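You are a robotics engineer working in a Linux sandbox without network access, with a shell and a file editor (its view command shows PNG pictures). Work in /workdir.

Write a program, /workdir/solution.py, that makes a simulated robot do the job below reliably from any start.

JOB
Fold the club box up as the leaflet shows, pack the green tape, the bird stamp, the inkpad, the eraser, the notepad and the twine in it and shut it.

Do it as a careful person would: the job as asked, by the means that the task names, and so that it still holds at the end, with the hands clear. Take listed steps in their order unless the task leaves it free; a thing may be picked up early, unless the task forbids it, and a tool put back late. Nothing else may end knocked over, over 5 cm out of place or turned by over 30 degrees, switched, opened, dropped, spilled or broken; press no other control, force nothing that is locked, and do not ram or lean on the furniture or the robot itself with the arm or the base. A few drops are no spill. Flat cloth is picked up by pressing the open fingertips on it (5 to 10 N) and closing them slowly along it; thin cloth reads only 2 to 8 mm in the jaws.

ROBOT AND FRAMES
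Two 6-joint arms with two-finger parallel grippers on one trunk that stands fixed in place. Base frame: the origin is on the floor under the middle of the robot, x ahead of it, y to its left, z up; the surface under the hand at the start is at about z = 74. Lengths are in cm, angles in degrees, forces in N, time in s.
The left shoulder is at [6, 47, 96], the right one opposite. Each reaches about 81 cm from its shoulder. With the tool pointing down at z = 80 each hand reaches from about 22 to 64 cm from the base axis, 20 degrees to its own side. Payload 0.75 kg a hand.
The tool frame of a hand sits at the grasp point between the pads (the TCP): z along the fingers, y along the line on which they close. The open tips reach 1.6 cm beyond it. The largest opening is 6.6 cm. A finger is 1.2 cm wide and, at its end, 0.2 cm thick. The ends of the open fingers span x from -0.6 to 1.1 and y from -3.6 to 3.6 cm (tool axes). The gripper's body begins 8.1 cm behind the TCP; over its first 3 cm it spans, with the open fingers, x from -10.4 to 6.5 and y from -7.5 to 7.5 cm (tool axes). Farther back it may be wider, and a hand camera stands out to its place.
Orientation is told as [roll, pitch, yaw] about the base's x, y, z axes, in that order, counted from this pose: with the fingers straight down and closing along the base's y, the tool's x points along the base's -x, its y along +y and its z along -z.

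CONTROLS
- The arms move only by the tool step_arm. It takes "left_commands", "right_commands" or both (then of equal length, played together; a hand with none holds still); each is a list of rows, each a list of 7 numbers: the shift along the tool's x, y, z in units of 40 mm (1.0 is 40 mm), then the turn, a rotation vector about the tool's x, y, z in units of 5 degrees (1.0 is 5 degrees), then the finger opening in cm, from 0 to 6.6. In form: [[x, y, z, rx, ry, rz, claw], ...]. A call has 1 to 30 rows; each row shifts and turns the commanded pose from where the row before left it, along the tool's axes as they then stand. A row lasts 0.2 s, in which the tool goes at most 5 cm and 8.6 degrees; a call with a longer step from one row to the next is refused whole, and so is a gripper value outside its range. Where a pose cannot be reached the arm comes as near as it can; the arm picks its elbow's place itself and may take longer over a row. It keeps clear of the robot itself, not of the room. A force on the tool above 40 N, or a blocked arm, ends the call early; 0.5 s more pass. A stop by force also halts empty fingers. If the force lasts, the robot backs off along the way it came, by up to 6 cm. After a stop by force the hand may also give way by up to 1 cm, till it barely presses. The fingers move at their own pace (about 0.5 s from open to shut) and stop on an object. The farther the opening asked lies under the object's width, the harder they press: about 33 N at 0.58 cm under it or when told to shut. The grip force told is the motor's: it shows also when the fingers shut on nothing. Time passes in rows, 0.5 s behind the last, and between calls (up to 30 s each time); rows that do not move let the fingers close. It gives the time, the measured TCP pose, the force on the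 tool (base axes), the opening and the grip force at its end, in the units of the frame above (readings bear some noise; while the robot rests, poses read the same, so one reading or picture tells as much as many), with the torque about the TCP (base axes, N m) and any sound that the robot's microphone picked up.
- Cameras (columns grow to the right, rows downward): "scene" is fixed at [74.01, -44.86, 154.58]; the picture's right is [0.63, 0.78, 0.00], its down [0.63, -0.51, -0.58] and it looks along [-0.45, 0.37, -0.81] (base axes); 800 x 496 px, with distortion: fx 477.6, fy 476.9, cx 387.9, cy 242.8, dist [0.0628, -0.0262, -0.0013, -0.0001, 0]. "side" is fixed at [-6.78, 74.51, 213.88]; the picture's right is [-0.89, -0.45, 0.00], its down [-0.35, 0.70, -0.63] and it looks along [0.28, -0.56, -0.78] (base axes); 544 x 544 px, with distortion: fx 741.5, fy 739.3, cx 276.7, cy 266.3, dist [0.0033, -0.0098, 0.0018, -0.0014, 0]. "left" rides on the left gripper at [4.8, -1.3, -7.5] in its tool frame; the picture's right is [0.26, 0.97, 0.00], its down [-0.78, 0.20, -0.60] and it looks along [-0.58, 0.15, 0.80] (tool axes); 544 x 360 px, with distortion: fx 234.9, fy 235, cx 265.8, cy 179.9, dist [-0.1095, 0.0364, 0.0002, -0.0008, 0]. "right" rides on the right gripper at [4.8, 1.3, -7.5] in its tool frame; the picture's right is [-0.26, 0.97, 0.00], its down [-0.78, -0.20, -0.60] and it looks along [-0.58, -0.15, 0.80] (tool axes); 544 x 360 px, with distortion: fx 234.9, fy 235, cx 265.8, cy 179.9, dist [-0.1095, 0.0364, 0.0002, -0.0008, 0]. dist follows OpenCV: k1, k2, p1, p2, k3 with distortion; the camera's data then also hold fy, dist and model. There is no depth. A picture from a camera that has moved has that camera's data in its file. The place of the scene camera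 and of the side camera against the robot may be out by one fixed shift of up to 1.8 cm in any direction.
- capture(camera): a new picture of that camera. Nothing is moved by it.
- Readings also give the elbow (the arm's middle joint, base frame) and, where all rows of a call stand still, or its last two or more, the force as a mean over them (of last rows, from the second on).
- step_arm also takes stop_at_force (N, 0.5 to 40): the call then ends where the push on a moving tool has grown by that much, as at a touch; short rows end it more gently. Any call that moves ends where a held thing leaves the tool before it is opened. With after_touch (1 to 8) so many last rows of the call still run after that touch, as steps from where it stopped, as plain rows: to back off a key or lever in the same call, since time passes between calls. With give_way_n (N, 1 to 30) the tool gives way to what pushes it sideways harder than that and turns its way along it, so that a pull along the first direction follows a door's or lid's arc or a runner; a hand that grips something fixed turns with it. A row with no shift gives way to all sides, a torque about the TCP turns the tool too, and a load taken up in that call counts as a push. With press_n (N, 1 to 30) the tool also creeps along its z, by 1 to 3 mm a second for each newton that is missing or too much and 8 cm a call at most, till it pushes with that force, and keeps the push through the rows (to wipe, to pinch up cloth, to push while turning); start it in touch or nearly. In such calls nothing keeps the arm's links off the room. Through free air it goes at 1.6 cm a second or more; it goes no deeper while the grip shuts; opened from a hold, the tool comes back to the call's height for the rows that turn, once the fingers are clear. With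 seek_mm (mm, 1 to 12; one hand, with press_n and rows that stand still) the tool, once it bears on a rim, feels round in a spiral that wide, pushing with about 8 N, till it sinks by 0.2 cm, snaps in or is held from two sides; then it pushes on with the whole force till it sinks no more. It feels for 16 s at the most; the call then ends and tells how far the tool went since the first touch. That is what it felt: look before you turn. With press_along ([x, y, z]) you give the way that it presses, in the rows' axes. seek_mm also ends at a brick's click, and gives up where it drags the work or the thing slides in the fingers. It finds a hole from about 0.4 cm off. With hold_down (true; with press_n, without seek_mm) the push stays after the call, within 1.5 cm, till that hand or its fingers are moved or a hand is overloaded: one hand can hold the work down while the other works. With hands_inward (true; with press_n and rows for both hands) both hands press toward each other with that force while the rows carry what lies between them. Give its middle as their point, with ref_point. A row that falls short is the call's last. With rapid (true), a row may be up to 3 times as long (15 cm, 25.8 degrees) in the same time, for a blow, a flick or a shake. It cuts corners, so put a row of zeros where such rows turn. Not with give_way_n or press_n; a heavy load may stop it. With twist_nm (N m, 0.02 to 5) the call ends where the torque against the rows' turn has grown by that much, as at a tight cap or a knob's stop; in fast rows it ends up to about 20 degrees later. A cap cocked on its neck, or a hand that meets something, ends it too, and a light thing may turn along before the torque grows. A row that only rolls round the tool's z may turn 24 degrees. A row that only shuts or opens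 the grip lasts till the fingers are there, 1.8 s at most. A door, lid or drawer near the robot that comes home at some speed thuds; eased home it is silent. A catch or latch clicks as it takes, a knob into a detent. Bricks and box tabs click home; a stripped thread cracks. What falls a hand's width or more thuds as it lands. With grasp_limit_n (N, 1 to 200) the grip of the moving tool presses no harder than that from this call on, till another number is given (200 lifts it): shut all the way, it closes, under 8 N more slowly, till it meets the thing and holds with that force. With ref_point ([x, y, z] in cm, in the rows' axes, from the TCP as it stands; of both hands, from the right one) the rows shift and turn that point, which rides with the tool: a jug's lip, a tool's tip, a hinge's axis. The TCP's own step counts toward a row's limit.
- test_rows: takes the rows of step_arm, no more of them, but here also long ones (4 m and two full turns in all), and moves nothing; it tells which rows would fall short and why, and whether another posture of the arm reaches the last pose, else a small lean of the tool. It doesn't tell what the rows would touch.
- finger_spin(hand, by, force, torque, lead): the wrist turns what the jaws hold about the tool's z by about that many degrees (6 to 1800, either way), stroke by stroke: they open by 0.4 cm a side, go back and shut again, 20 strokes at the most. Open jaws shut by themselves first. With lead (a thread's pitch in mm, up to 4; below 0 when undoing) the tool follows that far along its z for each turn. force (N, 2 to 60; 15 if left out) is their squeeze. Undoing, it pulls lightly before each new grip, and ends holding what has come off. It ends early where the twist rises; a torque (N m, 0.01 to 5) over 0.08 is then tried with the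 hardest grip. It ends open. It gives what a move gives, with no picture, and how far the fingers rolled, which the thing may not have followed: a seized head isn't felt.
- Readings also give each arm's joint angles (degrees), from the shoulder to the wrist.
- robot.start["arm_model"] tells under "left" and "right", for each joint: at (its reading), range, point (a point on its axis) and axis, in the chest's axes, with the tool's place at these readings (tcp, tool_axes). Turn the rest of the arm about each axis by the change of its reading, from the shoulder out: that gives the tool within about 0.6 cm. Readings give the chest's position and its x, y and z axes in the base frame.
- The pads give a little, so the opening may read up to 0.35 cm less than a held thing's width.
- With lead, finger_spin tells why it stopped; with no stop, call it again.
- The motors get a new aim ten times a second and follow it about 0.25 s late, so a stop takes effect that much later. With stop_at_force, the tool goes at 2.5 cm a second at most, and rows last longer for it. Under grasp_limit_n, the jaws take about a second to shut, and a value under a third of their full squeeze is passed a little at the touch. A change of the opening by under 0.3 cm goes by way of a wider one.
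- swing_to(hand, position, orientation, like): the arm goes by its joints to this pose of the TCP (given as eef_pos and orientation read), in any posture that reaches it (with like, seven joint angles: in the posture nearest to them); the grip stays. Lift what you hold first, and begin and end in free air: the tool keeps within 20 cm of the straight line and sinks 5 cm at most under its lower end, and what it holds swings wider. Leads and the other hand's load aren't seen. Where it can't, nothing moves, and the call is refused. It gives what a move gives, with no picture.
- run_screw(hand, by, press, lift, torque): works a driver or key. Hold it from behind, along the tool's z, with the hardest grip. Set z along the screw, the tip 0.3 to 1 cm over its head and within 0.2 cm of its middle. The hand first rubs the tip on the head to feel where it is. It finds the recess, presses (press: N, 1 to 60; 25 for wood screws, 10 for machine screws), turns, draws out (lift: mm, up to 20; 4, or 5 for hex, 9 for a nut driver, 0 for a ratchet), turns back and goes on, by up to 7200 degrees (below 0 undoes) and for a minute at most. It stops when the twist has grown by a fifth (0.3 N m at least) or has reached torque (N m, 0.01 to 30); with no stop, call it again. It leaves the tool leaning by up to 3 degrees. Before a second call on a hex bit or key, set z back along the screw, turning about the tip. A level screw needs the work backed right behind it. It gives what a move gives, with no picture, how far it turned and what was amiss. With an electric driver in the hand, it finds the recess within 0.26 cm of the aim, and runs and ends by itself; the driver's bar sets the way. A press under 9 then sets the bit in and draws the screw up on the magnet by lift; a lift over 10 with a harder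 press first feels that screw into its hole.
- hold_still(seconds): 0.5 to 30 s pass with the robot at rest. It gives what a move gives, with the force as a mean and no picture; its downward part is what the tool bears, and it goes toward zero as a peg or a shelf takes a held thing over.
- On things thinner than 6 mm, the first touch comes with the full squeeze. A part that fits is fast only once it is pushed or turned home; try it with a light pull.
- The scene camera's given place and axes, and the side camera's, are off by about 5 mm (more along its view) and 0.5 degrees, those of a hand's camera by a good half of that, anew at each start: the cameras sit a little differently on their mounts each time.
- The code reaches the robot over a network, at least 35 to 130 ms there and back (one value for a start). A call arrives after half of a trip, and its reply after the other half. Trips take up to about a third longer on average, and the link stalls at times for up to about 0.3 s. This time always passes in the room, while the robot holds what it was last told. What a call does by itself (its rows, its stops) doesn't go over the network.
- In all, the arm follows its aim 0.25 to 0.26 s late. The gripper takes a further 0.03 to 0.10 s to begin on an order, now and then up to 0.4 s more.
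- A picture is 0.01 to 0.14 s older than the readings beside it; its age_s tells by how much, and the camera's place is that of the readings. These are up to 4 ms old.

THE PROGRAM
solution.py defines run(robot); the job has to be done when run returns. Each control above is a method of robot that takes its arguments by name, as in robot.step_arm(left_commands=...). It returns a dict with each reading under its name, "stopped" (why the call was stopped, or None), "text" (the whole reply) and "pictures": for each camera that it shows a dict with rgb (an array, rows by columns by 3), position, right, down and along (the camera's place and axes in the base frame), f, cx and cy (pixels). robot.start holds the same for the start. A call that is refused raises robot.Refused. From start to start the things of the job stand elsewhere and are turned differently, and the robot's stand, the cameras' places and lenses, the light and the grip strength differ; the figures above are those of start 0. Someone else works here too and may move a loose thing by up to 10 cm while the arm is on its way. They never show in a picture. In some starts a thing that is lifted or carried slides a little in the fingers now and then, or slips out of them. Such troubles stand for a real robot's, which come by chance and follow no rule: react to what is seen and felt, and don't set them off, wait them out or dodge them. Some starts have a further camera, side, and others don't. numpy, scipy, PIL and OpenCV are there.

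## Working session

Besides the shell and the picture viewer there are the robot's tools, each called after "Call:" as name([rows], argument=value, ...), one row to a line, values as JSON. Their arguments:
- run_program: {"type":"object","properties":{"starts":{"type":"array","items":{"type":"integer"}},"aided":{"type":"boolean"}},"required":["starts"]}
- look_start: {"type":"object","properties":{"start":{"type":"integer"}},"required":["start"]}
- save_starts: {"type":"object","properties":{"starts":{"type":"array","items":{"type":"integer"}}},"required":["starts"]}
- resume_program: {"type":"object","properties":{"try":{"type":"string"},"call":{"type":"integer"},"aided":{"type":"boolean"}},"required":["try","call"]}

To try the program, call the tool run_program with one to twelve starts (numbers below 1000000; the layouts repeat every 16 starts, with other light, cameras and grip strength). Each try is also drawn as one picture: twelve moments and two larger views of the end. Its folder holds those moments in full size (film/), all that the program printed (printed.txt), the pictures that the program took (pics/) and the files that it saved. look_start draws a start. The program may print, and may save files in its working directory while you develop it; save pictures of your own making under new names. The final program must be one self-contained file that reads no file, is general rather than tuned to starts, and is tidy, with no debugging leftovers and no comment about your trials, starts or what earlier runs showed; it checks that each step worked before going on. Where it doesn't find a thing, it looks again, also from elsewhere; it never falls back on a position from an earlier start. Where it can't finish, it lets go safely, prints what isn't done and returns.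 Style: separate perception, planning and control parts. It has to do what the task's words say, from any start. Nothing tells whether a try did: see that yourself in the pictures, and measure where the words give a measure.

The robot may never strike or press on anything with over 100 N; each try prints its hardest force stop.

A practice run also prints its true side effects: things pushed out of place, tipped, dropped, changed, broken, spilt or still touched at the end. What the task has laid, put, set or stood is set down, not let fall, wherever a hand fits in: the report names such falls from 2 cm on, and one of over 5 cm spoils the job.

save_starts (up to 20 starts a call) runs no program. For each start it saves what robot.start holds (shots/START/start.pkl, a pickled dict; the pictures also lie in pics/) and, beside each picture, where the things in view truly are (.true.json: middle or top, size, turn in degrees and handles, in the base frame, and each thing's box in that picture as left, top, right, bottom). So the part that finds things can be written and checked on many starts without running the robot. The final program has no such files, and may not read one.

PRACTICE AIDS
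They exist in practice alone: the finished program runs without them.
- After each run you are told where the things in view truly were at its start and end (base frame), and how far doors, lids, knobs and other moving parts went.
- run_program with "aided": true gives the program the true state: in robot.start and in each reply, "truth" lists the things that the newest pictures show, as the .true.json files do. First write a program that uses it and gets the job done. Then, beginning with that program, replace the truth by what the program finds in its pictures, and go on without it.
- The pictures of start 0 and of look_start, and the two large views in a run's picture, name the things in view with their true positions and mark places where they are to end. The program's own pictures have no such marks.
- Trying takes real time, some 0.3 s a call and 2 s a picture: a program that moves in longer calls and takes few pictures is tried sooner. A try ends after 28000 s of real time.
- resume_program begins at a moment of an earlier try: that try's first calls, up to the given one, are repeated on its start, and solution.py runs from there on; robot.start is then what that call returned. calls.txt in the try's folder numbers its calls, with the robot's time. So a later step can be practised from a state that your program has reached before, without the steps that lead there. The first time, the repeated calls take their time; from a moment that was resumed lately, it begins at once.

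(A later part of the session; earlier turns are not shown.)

```bash
cd /workdir; cat lib/geo.py lib/card.py lib/shape.py lib/kin.py lib/rig.py lib/dev.py; cat dry.py
```

```text
import numpy as np
import cv2
from scipy.spatial.transform import Rotation as Rot

# ---------------------------------------------------------------------------------------------
# Geometry
# ---------------------------------------------------------------------------------------------
HOOK = [None]


def MARK(*a):
    if HOOK[0]: HOOK[0](*a)


X, Y, Z = np.eye(3)
TOOL_DOWN = np.diag([-1.0, 1.0, -1.0])


def vec(*values):
    return np.array(values, float)


def unit(v):
    return v / np.linalg.norm(v)


def turn(axis, degrees):
    """Rotation matrix about an axis."""
    return cv2.Rodrigues(unit(np.asarray(axis, float)) * np.radians(degrees))[0]


def from_rotvec(degrees):
    return cv2.Rodrigues(np.radians(np.asarray(degrees, float)))[0]


def to_rotvec(R):
    return Rot.from_matrix(R).as_rotvec(degrees=True)


def pose(p=(0, 0, 0), R=None):
    T = np.eye(4)
    T[:3, 3] = p
    if R is not None:
        T[:3, :3] = R
    return T


def inverse(T):
    return pose(-T[:3, :3].T @ T[:3, 3], T[:3, :3].T)


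def apply(T, points):
    return np.asarray(points, float) @ T[:3, :3].T + T[:3, 3]


def about(point, axis, degrees):
    """Rigid turn about a line."""
    R = turn(axis, degrees)
    return pose(point - R @ point, R)


def blend(A, B, t):
    R = A[:3, :3] @ from_rotvec(t * to_rotvec(A[:3, :3].T @ B[:3, :3]))
    return pose((1 - t) * A[:3, 3] + t * B[:3, 3], R)


def gap(A, B):
    """Distance and angle between two poses."""
    return (np.linalg.norm(A[:3, 3] - B[:3, 3]),
            np.linalg.norm(to_rotvec(A[:3, :3].T @ B[:3, :3])))


def wrap(degrees):
    return (degrees + 180.0) % 360.0 - 180.0


def tool_pose(reading, hand):
    R = Rot.from_euler("xyz", reading[hand + "_orientation"], degrees=True).as_matrix()
    return pose(reading[hand + "_eef_pos"], R @ TOOL_DOWN)
from geo import *

# ---------------------------------------------------------------------------------------------
# The box: its blank in the box frame (x from the front wall to the lid, y to the left, z up)
# ---------------------------------------------------------------------------------------------
CARD = 0.15                       # thickness
HALF_X, HALF_Y = 5.67, 9.15       # the floor, to its creases
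EAR_X, WALL, WALL_TOP, LID = 5.31, 4.5, 0.66, 10.28
WING_Y = 8.67


def mirrored(half):
    return half + [(x, -y) for x, y in reversed(half)]


def make_panels():
    """name: (parent, point of the crease, axis of the fold, outline in the flat blank)."""
    x1, x2, x3, x4 = HALF_X + WALL, HALF_X + WALL + WALL_TOP, HALF_X + WALL + LID, 15.1
    panels = {
        "floor": (None, None, None, mirrored([(-HALF_X, HALF_Y), (-EAR_X, HALF_Y), (EAR_X, HALF_Y), (HALF_X, HALF_Y)])),
        "front": ("floor", (-HALF_X, 0), Y, mirrored([(-x1, 8.85), (-x1, HALF_Y), (-HALF_X, HALF_Y)])),
        "top": ("front", (-x1, 0), Y, mirrored([(-x2, 8.85), (-x1, 8.85)])),
        "inner": ("top", (-x2, 0), Y, mirrored([(-x4, 3.4), (-15.35, 3.5), (-15.35, 6.6), (-x4, 6.7), (-x4, 8.6), (-x2, 8.85)])),
        "back": ("floor", (HALF_X, 0), -Y, mirrored([(HALF_X, HALF_Y), (x1, HALF_Y), (x1, WING_Y)])),
        "lid": ("back", (x1, 0), -Y, mirrored([(x1, WING_Y), (10.5, WING_Y), (19.8, WING_Y), (x3, WING_Y), (x3, 8.25)])),
        "flap": ("lid", (x3, 0), -Y, mirrored([(x3, 8.25), (24.15, 7.1)])),
    }
    for s, tag in ((1, "+"), (-1, "-")):
        def sided(points):
            return [(x, s * y) for x, y in points]
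        panels["side" + tag] = ("floor", (0, s * HALF_Y), s * X, sided(
            [(-EAR_X, HALF_Y), (-EAR_X, 9.42), (-EAR_X, 13.5), (-EAR_X, 13.68), (EAR_X, 13.68), (EAR_X, 13.5), (EAR_X, 9.42), (EAR_X, HALF_Y)]))
        panels["front ear" + tag] = ("side" + tag, (-EAR_X, 0), Y, sided(
            [(-EAR_X, 9.42), (-11.13, 9.42), (-11.13, 12.55), (-9.05, 13.5), (-EAR_X, 13.5)]))
        panels["back ear" + tag] = ("side" + tag, (EAR_X, 0), -Y, sided(
            [(EAR_X, 9.42), (10.62, 9.42), (10.62, 12.5), (8.5, 13.5), (EAR_X, 13.5)]))
        panels["wing" + tag] = ("lid", (0, s * WING_Y), s * X, sided(
            [(10.5, WING_Y), (11.15, 10.02), (12.7, 11.35), (14.85, 12.43), (18.4, 12.43), (19.8, WING_Y)]))
    return panels


PANELS = make_panels()
NAMES = list(PANELS)
HINGES = NAMES[1:]
OUTLINES = {n: np.array([(x, y, CARD / 2) for x, y in p[3]]) for n, p in PANELS.items()}
SLOTS = [[(-5.17, s * 3.15), (-4.77, s * 3.15), (-4.77, s * 6.95), (-5.17, s * 6.95)] for s in (1, -1)]


def panel_frames(base, angles):
    """For each panel the transform that takes it from the flat blank to where it is."""
    frames = {"floor": base}
    for name in HINGES:
        parent, point, axis, _ = PANELS[name]
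        frames[name] = frames[parent] @ about(vec(*point, CARD / 2), axis, angles.get(name, 0.0))
    return frames


def inside(outline, points):
    """Which of the points (x, y) lie inside the outline."""
    a, b = outline[:, :2], np.roll(outline[:, :2], -1, 0)
    x, y = points[:, :1], points[:, 1:2]
    with np.errstate(divide="ignore", invalid="ignore"):
        crossing = ((a[:, 1] > y) != (b[:, 1] > y)) & (x < a[:, 0] + (y - a[:, 1]) * (b[:, 0] - a[:, 0]) / (b[:, 1] - a[:, 1]))
    return crossing.sum(1) % 2 == 1


def edge_samples(step=0.45):
    """Points along all edges: panel, point, outward normal, and the panel beyond a crease (or -1)."""
    rows = []
    loops = [(i, OUTLINES[n], 1) for i, n in enumerate(NAMES)]
    loops += [(0, np.array([(x, y, CARD / 2) for x, y in slot]), -1) for slot in SLOTS]
    for index, outline, sign in loops:
        for a, b in zip(outline, np.roll(outline, -1, 0)):
            length = np.linalg.norm(b - a)
            if length < 0.6:
                continue
            normal = np.cross(unit(b - a), Z)
            if inside(outline, ((a + b) / 2 + 0.02 * normal)[None])[0] == (sign > 0):
                normal = -normal
            count = max(1, int(length / step))
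            for t in (np.arange(count) + 0.5) / count:
                point = a + t * (b - a)
                beyond = [j for j, n in enumerate(NAMES)
                          if sign > 0 and j != index and inside(OUTLINES[n], (point + 0.03 * normal)[None])[0]]
                rows.append((index, point, normal, beyond[0] if beyond else -1))
    return [np.array(column) for column in zip(*rows)]


EDGE_PANEL, EDGE_POINT, EDGE_NORMAL, EDGE_BEYOND = edge_samples()


def carried_by(hinge):
    """Indices of the panels that turn with a crease."""
    return [NAMES.index(hinge)] + [i for n in HINGES if PANELS[n][0] == hinge for i in carried_by(n)]


CARRIED = {name: carried_by(name) for name in HINGES}


def surface_samples(name, step=1.4):
    """Points spread over a panel."""
    outline = OUTLINES[name]
    low, high = outline.min(0), outline.max(0)
    counts = np.maximum(1, np.round((high - low)[:2] / step)).astype(int)
    x, y = (low[i] + (np.arange(n) + 0.5) / n * (high - low)[i] for i, n in enumerate(counts))
    points = np.stack(np.meshgrid(x, y, [CARD / 2]), -1).reshape(-1, 3)
    return points[inside(outline, points)]


SURFACES = {name: surface_samples(name) for name in NAMES}
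from card import *

# ---------------------------------------------------------------------------------------------
# The gripper's shape, in the tip frame (origin between the fingertips, z along the fingers)
# ---------------------------------------------------------------------------------------------
FINGER_LENGTH = 7.0
BODY = [((-3.1, -7.5, -12.6), (2.9, 7.5, -9.6)), ((2.9, -3.0, -11.1), (5.9, 3.0, -9.0)),
        ((-11.2, -2.7, -15.6), (-3.1, 2.7, -11.1)), ((-3.5, -3.3, -23.0), (3.0, 3.3, -12.6))]


def block_points(low, high, step):
    axes = [np.linspace(a, b, int((b - a) / step) + 2) for a, b in zip(low, high)]
    points = np.stack(np.meshgrid(*axes), -1).reshape(-1, 3)
    return points[((points == low) | (points == high)).any(1)]


def finger_surface(step):
    """Points on the finger on the +y side when the jaws are shut."""
    rows = []
    for back in np.arange(0, FINGER_LENGTH, step):
        low, high = vec(-0.47 - 0.356 * back, 0.097 * back), vec(0.48 + 0.203 * back, min(0.28 + 0.426 * back, 2.7))
        rows.append(np.c_[block_points_2d(low, high, step * (1 + 0.4 * back)), ])
        rows[-1] = np.c_[rows[-1], np.full(len(rows[-1]), -back)]
    return np.vstack(rows)


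def block_points_2d(low, high, step):
    axes = [np.linspace(a, b, int((b - a) / step) + 2) for a, b in zip(low, high)]
    points = np.stack(np.meshgrid(*axes), -1).reshape(-1, 2)
    return points[((points == low) | (points == high)).any(1)]


FINGER = finger_surface(0.1)
CARRIAGE = block_points((-2.9, 0.3, -9.6), (2.3, 2.7, -FINGER_LENGTH), 0.8)
BODY_POINTS = np.vstack([block_points(low, high, 0.9) for low, high in BODY])


def finger_points(opening, side, points=FINGER):
    return (points + [0, opening / 2, 0]) * [1, side, 1]


def hand_points(opening):
    finger = np.vstack([FINGER[::5], CARRIAGE])
    return np.vstack([finger_points(opening, 1, finger), finger_points(opening, -1, finger), BODY_POINTS])


def outline_distance(outline, points):
    """How far points (x, y) lie outside an outline."""
    a = outline[:, :2]
    d = np.roll(a, -1, 0) - a
    offset = points[:, None, :2] - a
    t = np.clip((offset * d).sum(2) / ((d * d).sum(1) + 1e-9), 0, 1)
    return np.linalg.norm(offset - t[..., None] * d, axis=2).min(1) * ~inside(outline, points)


def panel_distance(name, frame, points):
    local = apply(inverse(frame), points)
    return np.hypot(outline_distance(OUTLINES[name], local), np.maximum(np.abs(local[:, 2] - CARD / 2) - CARD / 2, 0))


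def crease_frame(name):
    """A crease in the flat blank: x out along its panel, z up; folding turns x toward z."""
    _, point, axis, _ = PANELS[name]
    out = np.cross(Z, axis)
    return pose(vec(*point, CARD / 2), np.stack([out, np.cross(Z, out), Z], 1))


def pushed_angle(name, points, near):
    """The angle to which points, given in the frame of the parent panel, push a panel from behind."""
    crease = crease_frame(name)
    x, y, z = apply(inverse(crease), points).T
    radius = np.hypot(x, z)
    angle = near + wrap(np.degrees(np.arctan2(z, x) + np.arcsin(np.minimum(CARD / 2 / radius, 1))) - near)
    touching = inside(OUTLINES[name], apply(crease, np.c_[radius, y, 0 * y]))
    return angle[touching].max() if touching.any() else -np.inf
from geo import *


class Kinematics:
    """Forward and inverse kinematics of one arm, from the robot's own arm model."""
    MOVING = [0, 1, 3, 4, 5, 6]

    def __init__(self, model, chest):
        keep = self.MOVING
        self.at = np.array(model["at"])[keep]
        self.limits = np.array(model["range"])[keep]
        self.points = np.array(model["point"])[keep] + chest
        self.axes = np.array([unit(vec(*model["axis"][i])) for i in keep])
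        u, _, vt = np.linalg.svd(np.array(model["tool_axes"]).T)
        self.tool = pose(np.array(model["tcp"]) + chest, u @ vt)
        self.shoulder = self.points[1]

    def forward(self, q):
        """The tool's pose, and the point and axis of each joint."""
        T, points, axes = np.eye(4), [], []
        for point, axis, angle in zip(self.points, self.axes, q - self.at):
            points.append(apply(T, point))
            axes.append(T[:3, :3] @ axis)
            T = T @ about(point, axis, angle)
        return T @ self.tool, np.array(points), np.array(axes)

    def jacobian(self, q):
        """Shift (cm) and turn (degrees) of the tool per degree of each joint."""
        T, points, axes = self.forward(q)
        return T, np.vstack([np.radians(np.cross(axes, T[:3, 3] - points)).T, axes.T])

    def solve(self, target, q):
        """Joint angles for a pose, starting from q; None if it is out of reach."""
        q = np.array(q, float)
        weight = vec(1, 1, 1, 0.3, 0.3, 0.3)
        for _ in range(40):
            T, J = self.jacobian(q)
            error = weight * np.r_[target[:3, 3] - T[:3, 3], to_rotvec(target[:3, :3] @ T[:3, :3].T)]
            if np.linalg.norm(error) < 0.01:
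                return q
            J = weight[:, None] * J
            step = J.T @ np.linalg.solve(J @ J.T + 1e-4 * np.eye(6), error)
            q = np.clip(q + step * min(1.0, 20.0 / np.abs(step).max()), *self.limits.T)
        return None
"""development harness for the whole job"""
from dev import *
from job import *
import geo, builtins
T0=time.time(); LIMIT=[900]
class Watchdog(BaseException): pass
SHORT={'green tape':'tape','bird stamp':'stamp'}
def fmt(x):
    if isinstance(x,Transfer): g=x.grasp; return '%s h%.0f l%d w%.1f o%.1f -> %s h%.0f %s'%(g.hand[0],g.heading,g.lean,g.width,g.opening,np.round(x.place,1),x.heading,x.slot or '')
    if isinstance(x,np.ndarray): return str(np.round(x,1))
    if isinstance(x,(float,np.floating)): return '%.2f'%x if abs(x)<10 else '%.0f'%x
    return str(SHORT.get(x,x) if isinstance(x,str) else x)
class TLink(Link):
    def __init__(s,robot,calls=0):
        super().__init__(robot,calls); s.T={t['name']:t for t in s.truth or []}
    def __getattr__(s,n):
        f=super().__getattr__(n)
        def g(**k):
            if time.time()-T0>LIMIT[0]: log('WATCHDOG'); raise Watchdog()
            r=f(**k)
            for t in r.get('truth') or []: s.T[t['name']]=t
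            return r
        return g
Mover.__getstate__=lambda s:{k:v for k,v in s.__dict__.items() if k not in('robot','reading')}
Watcher.__getstate__=lambda s:{k:v for k,v in s.__dict__.items() if k not in('first',)}
class Rig:
    def __init__(s,robot,resume=None,keep=True):
        s.keep=keep; s.last={}
        geo.HOOK[0]=s.mark; builtins.print_=print
        if resume:
            s.job,calls,T=pickle.load(open(ckfile(resume),'rb')); s.link=TLink(robot,calls); s.link.T={**T,**s.link.T}; s.job.mover.robot=s.link; s.job.mover.reading=robot.start
        else: s.link=TLink(robot); s.job=Job(s.link)
        s.W,s.M=s.job.world,s.job.mover
        old=s.job.watcher.pictures
        def pictures(*c):
            s.pics=old(*c); s.prior=pickle.dumps(s.W); return s.pics
        s.pictures=pictures; s.job.watcher.pictures=pictures
    def ck(s,name):
        del s.job.watcher.pictures; pickle.dump((s.job,s.link.calls,s.link.T),open(name+'.ck','wb')); s.job.watcher.pictures=s.pictures
        log('CK',name,s.link.calls,'t=%.0f'%s.link.last.get('time_s',0),'wall %.0f cpu %.0f'%(time.time()-T0,time.process_time()))
    def tang(s): return {SH[n[9:]]:t['now'] for n,t in s.link.T.items() if 'now' in t and n[9:] in SH}
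    def mark(s,who,tag,*a):
        W=s.W; t=s.link.T.get('club box'); A=s.tang(); n=s.link.calls
        if tag in('look','survey'):
            d=[]
            if t and not t.get('tilt',0)>3: d=np.round([W.x[0]-t['centre'][0],W.x[1]-t['centre'][1],wrap(W.x[5]-t['yaw']-90)],1)
            log(n,tag,''.join(p.camera[:2] for p in s.pics),fmt(a[0]),fmt(W.x[[0,1,5]]),'err',d,' '.join('%s:%.0f/%.0f'%(k,W.angles[k],A.get(k,-99)) for k in HINGES if (len(a)>1 and k in a[1]) or abs(W.angles[k]-A.get(k,W.angles[k]))>5))
            if s.keep: pickle.dump((s.prior,s.pics,a[1:],s.link.T),open('look%03d.pk'%n,'wb'))
        elif tag in HANDS:
            arm=s.M.arms[tag]; Bi=inverse(W.box); new={k:v for k,v in A.items() if abs(v-s.last.get(k,0))>2.5}; s.last.update(new)
            log(n,*map(fmt,a),tag[0],np.round((Bi@s.M.tip(tag))[:3,3],1),'F',(Bi[:3,:3]@arm.force).round().astype(int),'w',arm.width,'|',t and '%s %s %s'%(t['centre'][:2],t['yaw']+90,t['tilt'] or ''),' '.join('%s=%.0f'%kv for kv in new.items()))
        else:
            tr=s.link.T.get(a[0]) if a and isinstance(a[0],str) else None
            log(n,tag,*map(fmt,a),*(['|',tr['centre'],tr.get('yaw'),tr.get('tilt') or ''] if tr and tag!='plan' else []))
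    def run(s,first,last):
        steps=s.job.steps()
        for i in range(first,last+1):
            try: steps[i][1]()
            except Trouble as e:
                A=s.tang(); g=lambda k:A.get(k,0); log('FAILED',steps[i][0],e,A)
                ok={2:min(g('side+'),g('side-'))>72,3:min(g(k) for k in HINGES if 'ear' in k)>75,4:g('front')>30,5:g('inner')>95,6:g('back')>30,7:g('flap')>50,8:min(g('wing+'),g('wing-'))>78}.get(i)
                if not ok: raise
                for k,v in A.items(): s.W.expect(k,v,3)
                s.job.folder.rest_both(); s.job.watcher.look()
            s.ck('s%d'%i)
def ckfile(resume):
    import glob
    run,name=resume.split('/'); return '/workdir/runs/%s_start%d/%s.ck'%(run,startno(),name)
"""development harness: logging, checkpoints, overlays"""
import sys, os, pickle, time, traceback
from motion import *
from PIL import Image
np.set_printoptions(precision=2,suppress=True,linewidth=200)
SH={'left side':'side+','right side':'side-','left front ear':'front ear+','right front ear':'front ear-','left back ear':'back ear+','right back ear':'back ear-','front wall':'front','wall top':'top','inner wall':'inner','back wall':'back','lid':'lid','lid flap':'flap','left lid wing':'wing+','right lid wing':'wing-'}
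def log(*a):
    with open('log.txt','a') as f: print(*[np.round(x,2) if isinstance(x,(float,np.floating)) else x for x in a],file=f)
def _gs(p): return {k:v for k,v in p.__dict__.items() if k in ('camera','rgb','height','width','f','centre','dist','stated','q','pose')}
def _ss(p,d): p.__dict__.update(d); p._measure_colours()
Picture.__getstate__=_gs; Picture.__setstate__=_ss
def _wgs(w): return {k:v for k,v in w.__dict__.items() if k!='edges'}
World.__getstate__=_wgs
class Link:
    def __init__(s,robot,calls=0): s._r=robot; s.calls=calls; s.start=robot.start; s.Refused=robot.Refused; s.truth=robot.start.get('truth'); s.last=robot.start
    def __getattr__(s,n):
        if n.startswith('_'): raise AttributeError(n)
        def f(**k):
            s.calls+=1; r=getattr(s._r,n)(**k); s.truth=r.get('truth',s.truth)
            if 'time_s' in r: s.last=r
            if r.get('stopped') or any('out of reach' in key for key in r): log('   STOP',s.calls,[l[:260] for l in r['text'].split('\n') if 'stop' in l or 'reach' in l or 'note' in l])
            for key in r:
                if 'sound' in key or 'heard' in key or 'microphone' in key: log('   SOUND',key,r[key])
            return r
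        return f
def tstr(link):
    o=[]
    for t in link.truth or []:
        if t['name']=='club box': o.append('box %s %s t%s'%(t['centre'],t['yaw'],t['tilt']))
        elif 'now' in t and abs(t['now'])>.4: o.append('%s=%.0f'%(SH.get(t['name'][9:],t['name']),t['now']))
    return ' '.join(o)
def tang(link): return {SH[t['name'][9:]]:t['now'] for t in link.truth or [] if 'now' in t and t['name'][9:] in SH}
def overlay(W,p,e=None,k=1):
    im=p.rgb.copy()
    if k!=1: im=cv2.resize(im,None,fx=k,fy=k,interpolation=cv2.INTER_CUBIC)
    if e is None: e=Edges(p,W.camera_pose(p),W.frames()); e.found=e.visible=np.ones(len(e.pixels),bool)
    for u,f,v,s in zip(e.pixels,e.found,e.visible,e.silhouette):
        cv2.circle(im,(int((u[0]+.5)*k),int((u[1]+.5)*k)),1,((0,150,0) if s else (0,0,255)) if f else (255,0,0) if v else (120,120,120),-1)
    return im
def aim(tilt,az,yaz):
    a=np.radians(az); return turn([np.sin(a),-np.cos(a),0],tilt)@turn(Z,yaz)@TOOL_DOWN
class Dev:
    def __init__(s,robot,resume=None):
        if resume:
            s.W,arms,calls=pickle.load(open('/workdir/runs/%s.ck'%resume,'rb')); s.link=Link(robot,calls)
            s.M=Mover.__new__(Mover); s.M.robot,s.M.world,s.M.arms,s.M.reading=s.link,s.W,arms,robot.start; return
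        s.link=Link(robot); st=robot.start; s.W=W=World(st); s.M=Mover(s.link,W,st)
        pics=[Picture(c,p) for c,p in st['pictures'].items()]
        for p in pics:
            if p.camera in HANDS: log('mount',W.set_mount(p.camera,p,st),W.shift[p.camera]); W.attach(p,s.M.arms[p.camera].q)
        t=[t for t in st['truth'] if t['name']=='club box'][0]; W.x[:2]=t['centre'][:2]; W.x[5]=t['yaw']+90
        W.P[0,0]=W.P[1,1]=.05**2; W.P[5,5]=.3**2
        log('fit',W.update(pics),W.x[:6])
    def ck(s,name):
        pickle.dump((s.W,s.M.arms,s.link.calls),open(name+'.ck','wb')); log('CK',name,s.link.calls)
    def B(s,p,R=None): return s.W.box@pose(p,R)
    def st(s,h,tag=''):
        a=s.M.arms[h]; Bi=inverse(s.W.box)
        log(s.link.calls,tag,h[0],'tip',(Bi@s.M.tip(h))[:3,3],'F',Bi[:3,:3]@a.force,'w',a.width,'|',tstr(s.link))
    def look(s,*cams,fit=True):
        ps=[s.M.picture(c) for c in cams]
        pickle.dump((s.W,ps,s.link.truth),open('look%03d.pk'%s.link.calls,'wb'))
        if fit:
            q=s.W.update(ps); log(s.link.calls,'look',cams,q,s.W.x[:6],{k:round(v) for k,v in s.W.angles.items() if abs(v)>.5},'|',tstr(s.link))
        for i,p in enumerate(ps): Image.fromarray(overlay(s.W,p,s.W.edges[i]) if fit else p.rgb).save('o%03d_%s.png'%(s.link.calls,p.camera))
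        return ps
def guard(f):
    def run(robot):
        try: f(robot)
        except BaseException: log("ERR",[(f.name,f.lineno) for f in traceback.extract_tb(sys.exc_info()[2])],traceback.format_exc().strip().split("\n")[-1][:300])
    return run
def startno(): return int(os.getcwd().split('start')[-1].split('_')[0].split('/')[0])
def tbox(link):
    t=[t for t in link.truth or [] if t['name']=='club box']
    return t[0] if t else None
def record(d):
    """log command minus reading and joint torques after each follow"""
    M=d.M; old=M.follow; data=[]
    def follow(paths,*a,**k):
        old(paths,*a,**k)
        for h in paths:
            arm=M.arms[h]; T,J=arm.kinematics.jacobian(arm.q); r=M.reading
            tau=np.degrees(J[:3]).T@np.array(r[h+'_force'])/100+J[3:].T@np.array(r[h+'_ft_torque'])
            data.append((h,arm.command-arm.q,tau,arm.q.copy()))
        pickle.dump(data,open('stiff.pk','wb'))
    M.follow=follow
from shape import *
from scipy.spatial import cKDTree
def clear(W,hands,skip=()):
    """design check: hands = {name:(tip pose, opening)}"""
    out=[]; P={h:apply(T,hand_points(w)) for h,(T,w) in hands.items()}; F=W.frames()
    for h,p in P.items():
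        T=hands[h][0]; wrist=apply(T,[-.6,0,-21.6]); nb=len(BODY_POINTS)
        plat=np.hypot(np.maximum(p[:,0]-17,0),np.maximum(p[:,2]-83.3,0)).min()
        ds={n:panel_distance(n,F[n],p).min() for n in NAMES if n not in skip}
        out.append('%s reach %.0f plat %.1f low %.2f body %.1f %s'%(h[0],np.linalg.norm(wrist-W.kinematics[h].shoulder),plat,p[:,2].min()-74,p[-nb:,2].min()-74,' '.join('%s:%.1f'%(n,v) for n,v in ds.items() if v<.8)))
    if len(P)==2: out.append('hands %.1f'%cKDTree(P['left']).query(P['right'])[0].min())
    return ' | '.join(out)
import sys; sys.path[:0]=['lib']
from util import *
from dev import *
from job import *
import geo
class DryMover(Mover):
    def follow(s,paths,grips=None,free=False,**o):
        for h,path in paths.items():
            a=s.arms[h]; g=list(np.atleast_1d((grips or {}).get(h,a.grip))); g=(g+g[-1:]*len(path))[:len(path)]
            if 'grasp_limit_n' in o and g[-1]==0: g=[6.1]*len(path)
            for i,(q,w) in enumerate(zip(path,g)):
                a.q=a.aim=q; a.width=a.grip=w
                if w==0 and s.packing: a.width=3
                if i%3==0 or i==len(path)-1: s.scan(h)
            s.rows+=len(path)+3
    def scan(s,h):
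        W=s.world; T=s.tip(h); p=apply(T,hand_points(s.arms[h].width)[::2]); o=OTHER[h]; nb=len(BODY_POINTS)//2
        v={'reach':60.5-np.linalg.norm(apply(T,[-.6,0,-21.6])-W.kinematics[h].shoulder),'plat':np.hypot(np.maximum(p[:,0]-17,0),np.maximum(p[:,2]-83.3,0)).min(),
           'body':p[-nb:,2].min()-74,'hands':cKDTree(apply(s.tip(o),hand_points(s.arms[o].width)[::3])).query(p[::3])[0].min(),'room':s.J.planner.room.query(p)[0].min(),'q4':s.arms[h].q[4]}
        if not s.packing: v['things']=cKDTree(np.vstack([t.surface() for t in s.J.watcher.things])).query(p)[0].min()
        for k,x in v.items(): s.worst[k]=min(x,s.worst.get(k,99))
    def wait(s,t): s.rows+=5*t
    def press(s,h,f,**o): s.clicks+=int(s.world.angles['inner']>90)
class DryWatcher(Watcher):
    def __init__(s,W,M,things): s.world,s.mover,s.things=W,M,things
    def look(s,*a,**k): return True
    def locate(s,t,h): t.yaw=t.yaw if t.yaw is not None else 10.; return True
def make(n):
    W,pics,close,T=pickle.load(open('data/survey%d.pk'%n,'rb')); st=load(n); things=make_things()
    for t in things: t.place=vec(*T[t.name]['centre'][:2]); t.yaw=T[t.name]['yaw']
    J=Job.__new__(Job); J.world=W; M=J.mover=DryMover(None,W,st); M.worst={}; M.rows=0; M.J=J; M.packing=False
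    J.watcher=DryWatcher(W,M,things); J.planner=Planner(W,things,height_map(W,pics))
    J.packer=Packer(W,M,J.watcher,J.planner); J.folder=Folder(W,M,J.watcher,J.planner); J.folder.rest_both(); M.worst={}; M.rows=0
    return J
if __name__=='__main__':
  for n in map(int,sys.argv[1:]):
    J=make(n); M=J.mover; W=J.world
    def hook(who,tag,*a):
        if tag=='plan': M.packing=True; hook.last=a
        if tag=='down': x=hook.last[1]; print('    ',a[0],x.grasp.hand,round(x.grasp.heading),x.grasp.lean,x.place.round(1),round(x.heading),x.slot)
        if tag in HANDS and a[0] in('slid','pressed','pinched'): M.packing=False
        if tag in HANDS and a[0]=='slid': print('    slid',tag,W.x[[0,1,5]],M.tip(tag)[:2,3])
    geo.HOOK[0]=hook
    for name,step in J.steps()[1:]:
        t0=time.time()
        if 'raising' in name: pass
        try: step()
        except Trouble as e: print('   TROUBLE',e)
        if 'shut' in name: pass
        if 'flap' in name: W.expect('flap',72,3)
        print(n,name,'%ds'%(M.rows/5),'cpu %.0f'%(time.time()-t0),' '.join('%s %.1f'%kv for kv in M.worst.items())); M.worst={}; M.rows=0
```

```bash
cd /workdir; cp -r lib lib_053; grep -h "pinched" runs/053_start*/log.txt | sed 's/.* w \([0-9.]*\) .*/\1/' | sort | uniq -c | tr '\n' ';'; echo; grep -h "tipped\|carried" runs/053_start*/log.txt | sed 's/.* w \([0-9.]*\) .*/\1/' | sort | uniq -c | tr '\n' ';'; echo; cat lib/things.py; sed -n 1,202p lib/vision.py
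```

```text
      4 0.16;     14 0.17;     18 0.18;      2 0.19;     30 0.2;      1 0.6;      1 0.84;      1 0.85;      1 0.86;
      4 0.16;     12 0.17;     12 0.18;      3 0.19;     12 0.2;
from scipy.ndimage import distance_transform_edt
from world import *

# ---------------------------------------------------------------------------------------------
# Perception: the things to pack, and what stands on the table
# ---------------------------------------------------------------------------------------------


def ring(grid, inner, outer):
    """A mask of the cells between two radii."""
    n = int(outer / grid.cell)
    radius = grid.cell * np.hypot(*np.mgrid[-n:n + 1, -n:n + 1])
    return ((radius >= inner) & (radius <= outer)).astype(np.uint8)


def ring_mean(image, grid, inner, outer):
    mask = ring(grid, inner, outer)
    return cv2.filter2D(image, -1, mask / np.float32(mask.sum()), borderType=cv2.BORDER_REPLICATE)


def bare_wood(picture):
    return (np.abs(picture.warm + 0.05 * picture.glare) < 0.09) & (np.abs(picture.cool) < 0.13) & (picture.light > np.log(30))


def bare_card(picture):
    return (picture.pink > 0) & (picture.cool < 0.6) & (picture.warm < 0.3) & (picture.light > np.log(30))


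COLOURS = {
    "green": lambda p: ramp(-p.warm - 0.7 * np.abs(p.cool), 0.05, 0.12) * (1 - p.glare),
    "blue": lambda p: ramp(p.cool, 0.5, 0.65) * ramp(-p.warm, 0.2, 0.3),
    "yellow": lambda p: np.maximum(
        ramp(-p.cool - p.warm, 0.1, 0.22) * ramp(-p.cool, -0.03, 0.05) * ramp(-np.abs(p.warm + 0.11), -0.16, -0.1),
        ramp(-p.warm, 0.09, 0.125) * ramp(-p.cool, -0.24, -0.17) * ramp(p.light, 5.1, 5.25)),
    "purple": lambda p: ramp(p.cool, 0.45, 0.62) * ramp(p.warm, -0.12, -0.02),
    "wood": lambda p: ramp(-np.abs(p.warm + 0.1 * p.glare), -0.22, -0.14) * ramp(-np.abs(p.cool), -0.3, -0.2),
}


class Thing:
    """A thing to pack. Its top has a colour between two radii, or else is wooden with a dark mark."""

    def __init__(self, name, size, is_round, colour, radii):
        self.name, self.size, self.is_round, self.colour, self.radii = name, vec(*size), is_round, colour, radii
        self.radius = self.size[0] / 2 if is_round else np.hypot(*size[:2]) / 2
        self.place = self.yaw = None

    def likeness(self, picture, camera_pose, grid):
        """For each cell how much it looks like this thing's middle, and how clear the view of it is."""
        def above(image, fill=0.0):
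            return picture.from_above(camera_pose, image, grid, self.size[2], fill)
        colour, (inner, outer) = above(COLOURS[self.colour](picture)), self.radii
        if self.colour == "wood":
            light = above(picture.light) - 5
            mean, square = (ring_mean(image, grid, outer + 0.3, outer + 0.6) for image in (light, light ** 2))
            rim = mean - 1.5 * np.sqrt(np.maximum(square - mean ** 2, 0))
            score = ramp(rim - ring_mean(light, grid, inner, outer), 0.0, 0.2) * ring_mean(colour, grid, outer + 0.3, outer + 0.7) ** 2
        else:
            score = ring_mean(colour, grid, inner, outer) - 2 * ring_mean(colour, grid, self.radius + 0.9, self.radius + 1.6)
            score -= ring_mean(colour, grid, 0, inner - 0.4) if inner else 0
        clear = ring_mean(above(bare_wood(picture) | bare_card(picture)), grid, self.radius + 0.6, self.radius + 1.6)
        return np.maximum(score, 0), ramp(clear, 0.3, 0.7) * (1 - 0.8 * ring_mean(above(picture.glare), grid, 0, 1.5))

    def outline(self, count=40):
        """Points round the top, and the outward normals there."""
        if self.is_round:
            normals = np.array([turn(Z, a)[:2, 0] for a in np.linspace(0, 360, count, endpoint=False)])
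            return normals * self.radius, normals
        normals = np.repeat([(1, 0), (0, 1), (-1, 0), (0, -1)], count // 4, 0)
        along = np.tile(np.linspace(-0.85, 0.85, count // 4), 4)[:, None] * normals[:, ::-1]
        return (normals + along) * self.size[:2] / 2, normals

    def surface(self):
        """Points on its sides and top; while its turn is unknown, on the cylinder that holds it."""
        rim = self.outline(32)[0] @ turn(Z, self.yaw or 0)[:2, :2].T
        if self.yaw is None:
            rim *= self.radius / np.linalg.norm(rim, axis=1)[:, None]
        layers = ((1, 0.15), (1, 0.45), (1, 0.75), (1, 1), (0.7, 1), (0.35, 1))
        return np.vstack([np.c_[self.place + size * rim, np.full(len(rim), TABLE + level * self.size[2])] for size, level in layers])

    def fit_outline(self, picture, camera_pose, near):
        """The place and turn, close to near, at which the top's outline lies best on edges, and the share that does."""
        grid, reach = Grid(near - 4.5, near + 4.5, 0.05), 16
        views = [cv2.GaussianBlur(picture.from_above(camera_pose, image, grid, self.size[2]), (0, 0), 1.2)
                 for image in (picture.light, picture.warm, picture.cool)]
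        slopes = np.array([np.gradient(view, grid.cell) for view in views])
        likeness = self.likeness(picture, camera_pose, grid)[0]
        i, j = grid.index(near)
        window = np.s_[i - reach:i + reach + 1, j - reach:j + reach + 1]
        points, normals = self.outline()
        fits = []
        for yaw in [0] if self.is_round else np.arange(0, 180, 2.0):
            R = turn(Z, yaw)[:2, :2]
            share = 0.0
            for (a, b), normal in zip(np.round(points @ R.T / grid.cell).astype(int), normals @ R.T):
                part = slopes[:, :, i + a - reach:i + a + reach + 1, j + b - reach:j + b + reach + 1]
                across, along = (np.linalg.norm(part[:, 0] * n[0] + part[:, 1] * n[1], axis=0) for n in (normal, (-normal[1], normal[0])))
                share = share + np.tanh(np.maximum(across - along, 0) / 0.7) / len(points)
            score = share + 0.5 * likeness[window]
            cell = np.unravel_index(np.argmax(score), score.shape)
            fits.append((score[cell], grid.xy[window][cell], yaw, share[cell]))
        return max(fits, key=lambda fit: fit[0])[1:]


def make_things():
    return [Thing("green tape", (3.6, 3.6, 1.8), True, "green", (1.35, 1.8)),
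            Thing("bird stamp", (3.6, 2.8, 2.0), False, "wood", (0.38, 0.72)),
            Thing("inkpad", (3.3, 3.3, 1.9), False, "purple", (0, 1.6)),
            Thing("eraser", (4.2, 2.2, 1.6), False, "blue", (0, 1.0)),
            Thing("notepad", (4.0, 4.0, 1.6), False, "yellow", (0, 1.9)),
            Thing("twine", (3.2, 3.2, 2.0), True, "wood", (0, 0.24))]


SEARCH_GRID = Grid((12, -62), (76, 46), 0.16)


def search_thing(world, thing, pictures, grid=SEARCH_GRID):
    """How much each cell looks like the thing's place over all pictures, and how well it is seen."""
    votes, weights = 0.0, 0.4
    for picture in pictures:
        score, clear = thing.likeness(picture, world.camera_pose(picture), grid)
        slack = 0.4 if picture.camera in HANDS else 0.7
        weight = clear * (1.0 if picture.camera in HANDS else 0.5)
        votes, weights = votes + weight * cv2.dilate(score, ring(grid, 0, slack)) ** 2, weights + weight
    return np.sqrt(cv2.GaussianBlur(votes / weights, (0, 0), 0.3 / grid.cell)), weights


def footprint(frames, grid=TABLE_GRID):
    """The cells over which the box lies."""
    cells = np.zeros(grid.shape, np.uint8)
    for name, frame in frames.items():
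        cv2.fillPoly(cells, [np.stack(grid.index(apply(frame, OUTLINES[name]))[::-1], 1).astype(np.int32)], 1)
    return cells > 0


def distance_to(cells, grid=TABLE_GRID):
    return distance_transform_edt(~cells) * grid.cell


def height_map(world, pictures):
    """How high something may stand on each cell: a view of bare table shows the way to it to be empty."""
    views = [(p, world.camera_pose(p), cv2.erode(bare_wood(p) * p.lit, np.ones((5, 5), np.uint8))) for p in pictures]
    heights = np.full(TABLE_GRID.shape, 40.0, np.float32)
    for height in (30, 24, 20, 16, 13, 10, 8, 6, 4.5, 3, 2, 1, 0):
        heights[sum(p.from_above(camera_pose, image, TABLE_GRID, height) for p, camera_pose, image in views) > 0.9] = height
    heights[distance_to(footprint(world.frames())) < 1.6] = 0
    return cv2.medianBlur(heights, 3)
from scipy.ndimage import gaussian_filter1d, map_coordinates
from scipy.optimize import least_squares
from card import *

# ---------------------------------------------------------------------------------------------
# Perception: pictures
# ---------------------------------------------------------------------------------------------
TABLE = 74.0
TIP = pose((0.6, 0.0, 1.6))       # the middle of the fingertips in the robot's tool frame


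def ramp(values, low, high):
    return np.clip((values - low) / (high - low), 0, 1)


class Grid:
    """Square cells over a part of the table; rows run along x and columns along y."""

    def __init__(self, low, high, cell):
        self.low, self.cell = vec(*low), cell
        self.xy = np.stack(np.meshgrid(*(np.arange(a, b, cell) for a, b in zip(low, high)), indexing="ij"), -1)
        self.shape = self.xy.shape[:2]

    def index(self, points):
        cells = np.round((np.asarray(points)[..., :2] - self.low) / self.cell).astype(int)
        return tuple(np.moveaxis(np.clip(cells, 0, np.array(self.shape) - 1), -1, 0))

    def best(self, score):
        """The place and the value of the highest cell."""
        cell = np.unravel_index(np.argmax(score), self.shape)
        return self.xy[cell], float(score[cell])


TABLE_GRID = Grid((4, -72), (90, 62), 0.5)


class Picture:
    """One camera picture with its lens, its stated pose and its colour measures."""

    def __init__(self, camera, data):
        self.camera = camera
        self.rgb = np.asarray(data["rgb"])
        self.height, self.width = self.rgb.shape[:2]
        self.f = vec(data["f"], data.get("fy", data["f"]))
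        self.centre = vec(data["cx"], data["cy"])
        self.dist = np.array(data.get("dist", np.zeros(5)), float)
        u, _, vt = np.linalg.svd(np.stack([data["right"], data["down"], data["along"]], 1))
        self.stated = pose(data["position"], u @ vt)
        self._measure_colours()

    def _measure_colours(self):
        """Colours against the table's wood. pink is above zero on card, also where it is overexposed."""
        smooth = cv2.GaussianBlur(self.rgb.astype(np.float32), (0, 0), 0.6)
        red, green, blue = np.moveaxis(np.log(smooth + 6), 2, 0)
        warm, cool = red - green, blue - green
        wood = (red > np.log(70)) & (cool < -0.22) & (warm > 0.03) & (warm < 0.45) & (smooth[..., 0] < 245)
        wood_warm, wood_cool = (np.median(warm[wood]), np.median(cool[wood])) if wood.mean() > 0.01 else (0.2, -0.5)
        self.warm, self.cool = warm - wood_warm, cool - wood_cool
        self.glare = ramp(smooth[..., 0], 236, 252)
        glaring = 0.7 * (cool - (wood_cool + 0.27) - ramp(smooth[..., 1], 236, 254) * (-0.05 - wood_cool - 0.27))
        self.pink = (1 - self.glare) * (self.warm + 0.45 * self.cool - 0.125) + self.glare * glaring
        self.light = (red + green + blue) / 3
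        self.lit = (red > np.percentile(red, 90) + np.log(0.33)).astype(np.float32)

    def project(self, camera_pose, points):
        """Pixels of world points; NaN for those behind the camera or far outside its view."""
        local = apply(inverse(camera_pose), points)
        depth = np.where(local[..., 2] > 0.3, local[..., 2], np.nan)
        x, y = local[..., 0] / depth, local[..., 1] / depth
        r2 = x * x + y * y
        r2 = np.where(r2 < 1.6 * ((self.width ** 2 + self.height ** 2) / 4 / self.f[0] ** 2), r2, np.nan)
        k1, k2, p1, p2, k3 = self.dist
        k = 1 + r2 * (k1 + r2 * (k2 + r2 * k3))
        bent = np.stack([x * k + 2 * p1 * x * y + p2 * (r2 + 2 * x * x),
                         y * k + p1 * (r2 + 2 * y * y) + 2 * p2 * x * y], -1)
        return bent * self.f + self.centre

    def from_above(self, camera_pose, image, grid, height, fill=0.0):
        """An image of this picture, laid out on the level plane at a height above the table."""
        pixels = self.project(camera_pose, np.dstack([grid.xy, np.full(grid.shape, TABLE + height)]))
        return cv2.remap(image.astype(np.float32), np.nan_to_num(pixels, nan=-9.0).astype(np.float32), None,
                         cv2.INTER_LINEAR, borderValue=(fill,) * 3)

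    def holds(self, pixels, margin=3):
        return ((pixels[..., 0] >= margin) & (pixels[..., 0] < self.width - margin)
                & (pixels[..., 1] >= margin) & (pixels[..., 1] < self.height - margin))

    @staticmethod
    def sample(image, pixels):
        pixels = np.nan_to_num(pixels, nan=-1.0)
        return map_coordinates(image, [pixels[..., 1], pixels[..., 0]], order=1, mode="nearest")

    def normals(self, camera_pose, points, along, outward):
        """Pixels of edge points and the unit normals of the edges in the picture."""
        pixels = self.project(camera_pose, points)
        t = self.project(camera_pose, points + 0.02 * along) - pixels
        n = np.stack([t[:, 1], -t[:, 0]], 1)
        n /= np.linalg.norm(n, axis=1)[:, None] + 1e-12
        side = ((self.project(camera_pose, points + 0.02 * outward) - pixels) * n).sum(1)
        return pixels, n * np.where(side < 0, -1, 1)[:, None]


def finger_edges(opening):
    """Points, directions and outward sides of the fingertips' edges, in the tip frame."""
    rows = []
    for s in (1, -1):
        y = s * opening / 2
        rows += [((x, y, 0), X, (0, -s, 1)) for x in np.linspace(-0.28, 0.29, 5)]
        far, near = vec(-0.356, s * 0.097, -1), vec(0.203, s * 0.426, -1)
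        for t in np.linspace(0.3, 3, 8):
            rows.append((vec(-0.47, y, 0) + t * far, far, (-1, -0.5 * s, 0)))
            rows.append((vec(0.48, y + s * 0.32, 0) + t * near, near, (1, 0.2 * s, 0)))
    return [np.array(column, float) for column in zip(*rows)]


def mount_shift(picture, mount, opening):
    """How far a hand's camera sits from its stated place, from where it sees its own fingers."""
    points, along, outward = finger_edges(opening)
    shift = np.zeros(3)
    for reach in (16, 8, 4, 3):
        pixels, n = picture.normals(pose(shift) @ mount, points, along, outward)
        s = np.arange(-reach - 2, reach + 2.01, 0.25)
        profile = np.exp(picture.sample(picture.light, pixels[:, None] + s[:, None] * n[:, None]))
        slope = 4 * gaussian_filter1d(profile, 2, order=1, axis=1)
        found = pixels + s[slope.argmax(1)][:, None] * n
        good = slope.max(1) > 6

        def misfit(x):
            return np.r_[((picture.project(pose(x) @ mount, points) - found) * n).sum(1) * good, x / 0.6]
        shift = least_squares(misfit, shift, loss="cauchy", f_scale=reach / 6).x
    return shift, float(np.mean(good & (np.abs(misfit(shift)[:len(good)]) < 1)))


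def first_hits(frames, origin, points):
    """The nearest panel on each ray from origin through a point, and its distance in ray lengths."""
    best, nearest = np.full(len(points), -1), np.full(len(points), np.inf)
    for index, name in enumerate(NAMES):
        back = inverse(frames[name])
        o = apply(back, origin)
        d = apply(back, points) - o
        t = (CARD / 2 - o[2]) / np.where(np.abs(d[:, 2]) > 1e-9, d[:, 2], 1e-9)
        spot = o[:2] + t[:, None] * d[:, :2]
        outline = OUTLINES[name]
        near = np.flatnonzero((t > 0) & (t < nearest) & (spot >= outline[:, :2].min(0)).all(1)
                              & (spot <= outline[:, :2].max(0)).all(1))
        hit = near[inside(outline, spot[near])]
        if index == 0:
            for slot in SLOTS:
                hit = hit[~inside(np.array(slot), spot[hit])]
        best[hit], nearest[hit] = index, t[hit]
    return best, nearest


class Edges:
    """The edges of the box that a camera sees, as sample points with their picture normals."""

    def __init__(self, picture, camera_pose, frames, subset=None):
        index = np.arange(len(EDGE_PANEL)) if subset is None else subset
        panel, beyond = EDGE_PANEL[index], EDGE_BEYOND[index]
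        T = np.array([frames[name] for name in NAMES])
        points = np.einsum("nij,nj->ni", T[panel, :3, :3], EDGE_POINT[index]) + T[panel, :3, 3]
        outward = np.einsum("nij,nj->ni", T[panel, :3, :3], EDGE_NORMAL[index])
        face = T[panel, :3, 2]
        along = np.cross(outward, face)
        origin = camera_pose[:3, 3]
        distance = np.linalg.norm(points - origin, axis=1)
        ray = (points - origin) / distance[:, None]
        facing = -(ray * face).sum(1)
        across = np.cross(along, ray)
        across *= (np.sign((across * outward).sum(1)) / (np.linalg.norm(across, axis=1) + 1e-9))[:, None]
        probe = across * np.maximum(2.0 * distance / picture.f[0], 0.1)[:, None]
        hits, depths = first_hits(frames, origin, np.vstack([points - probe, points + probe]))
        inner, outer = np.split(hits, 2)
        behind = (np.split(depths, 2)[1] - 1) * distance
        fold = np.abs((face * T[outer, :3, 2]).sum(1)) < 0.95
        self.silhouette = outer < 0
        seen = (inner == panel) & (np.abs(facing) > 0.08) & (
            self.silhouette | ((outer == beyond) & fold) | ((outer != beyond) & (behind > 0.4)))
        points = points + face * (np.sign(facing) * CARD / 2)[:, None]
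        points += outward * np.where((beyond >= 0) & (outer != beyond), CARD / 2, 0.0)[:, None]
        pixels, normals = picture.normals(camera_pose, points, along, across)
        seen &= picture.holds(pixels) & np.isfinite(normals).all(1)
        self.index, self.panel, self.points = index[seen], panel[seen], points[seen]
        self.pixels, self.normals, self.silhouette = pixels[seen], normals[seen], self.silhouette[seen]
        self.gradient = np.stack([((picture.project(camera_pose, self.points + 0.01 * axis) - self.pixels)
                                   * self.normals).sum(1) / 0.01 for axis in np.eye(3)], 1)
        self.gradient = np.nan_to_num(self.gradient)

    def strengths(self, picture, offsets):
        """How much each place along each normal looks like that edge, and whether it can be seen."""
        s = np.r_[offsets[0] - 0.5 * np.arange(8, 0, -1), offsets, offsets[-1] + 0.5 * np.arange(1, 9)]
        places = self.pixels[:, None] + s[:, None] * self.normals[:, None]
        pink, light, lit = (picture.sample(image, places) for image in (picture.pink, picture.light, picture.lit))
        clear = (lit > 0.5) & picture.holds(places, 1)
        inner, middle, outer = np.s_[:, 3:-13], np.s_[:, 8:-8], np.s_[:, 13:-3]
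        card_inside, card_outside = pink[inner] > 0, pink[outer] > 0
        colour_step = -2 * gaussian_filter1d(pink, 1.5, order=1, axis=1)[middle] / 0.035
        light_step = np.abs(2 * gaussian_filter1d(light, 1.5, order=1, axis=1))[middle] / 0.02
        strength = np.where(self.silhouette[:, None], colour_step * (card_inside & ~card_outside),
                            light_step * (card_inside & card_outside))
        visible = clear[inner] & clear[outer]
        return strength * visible, visible
```

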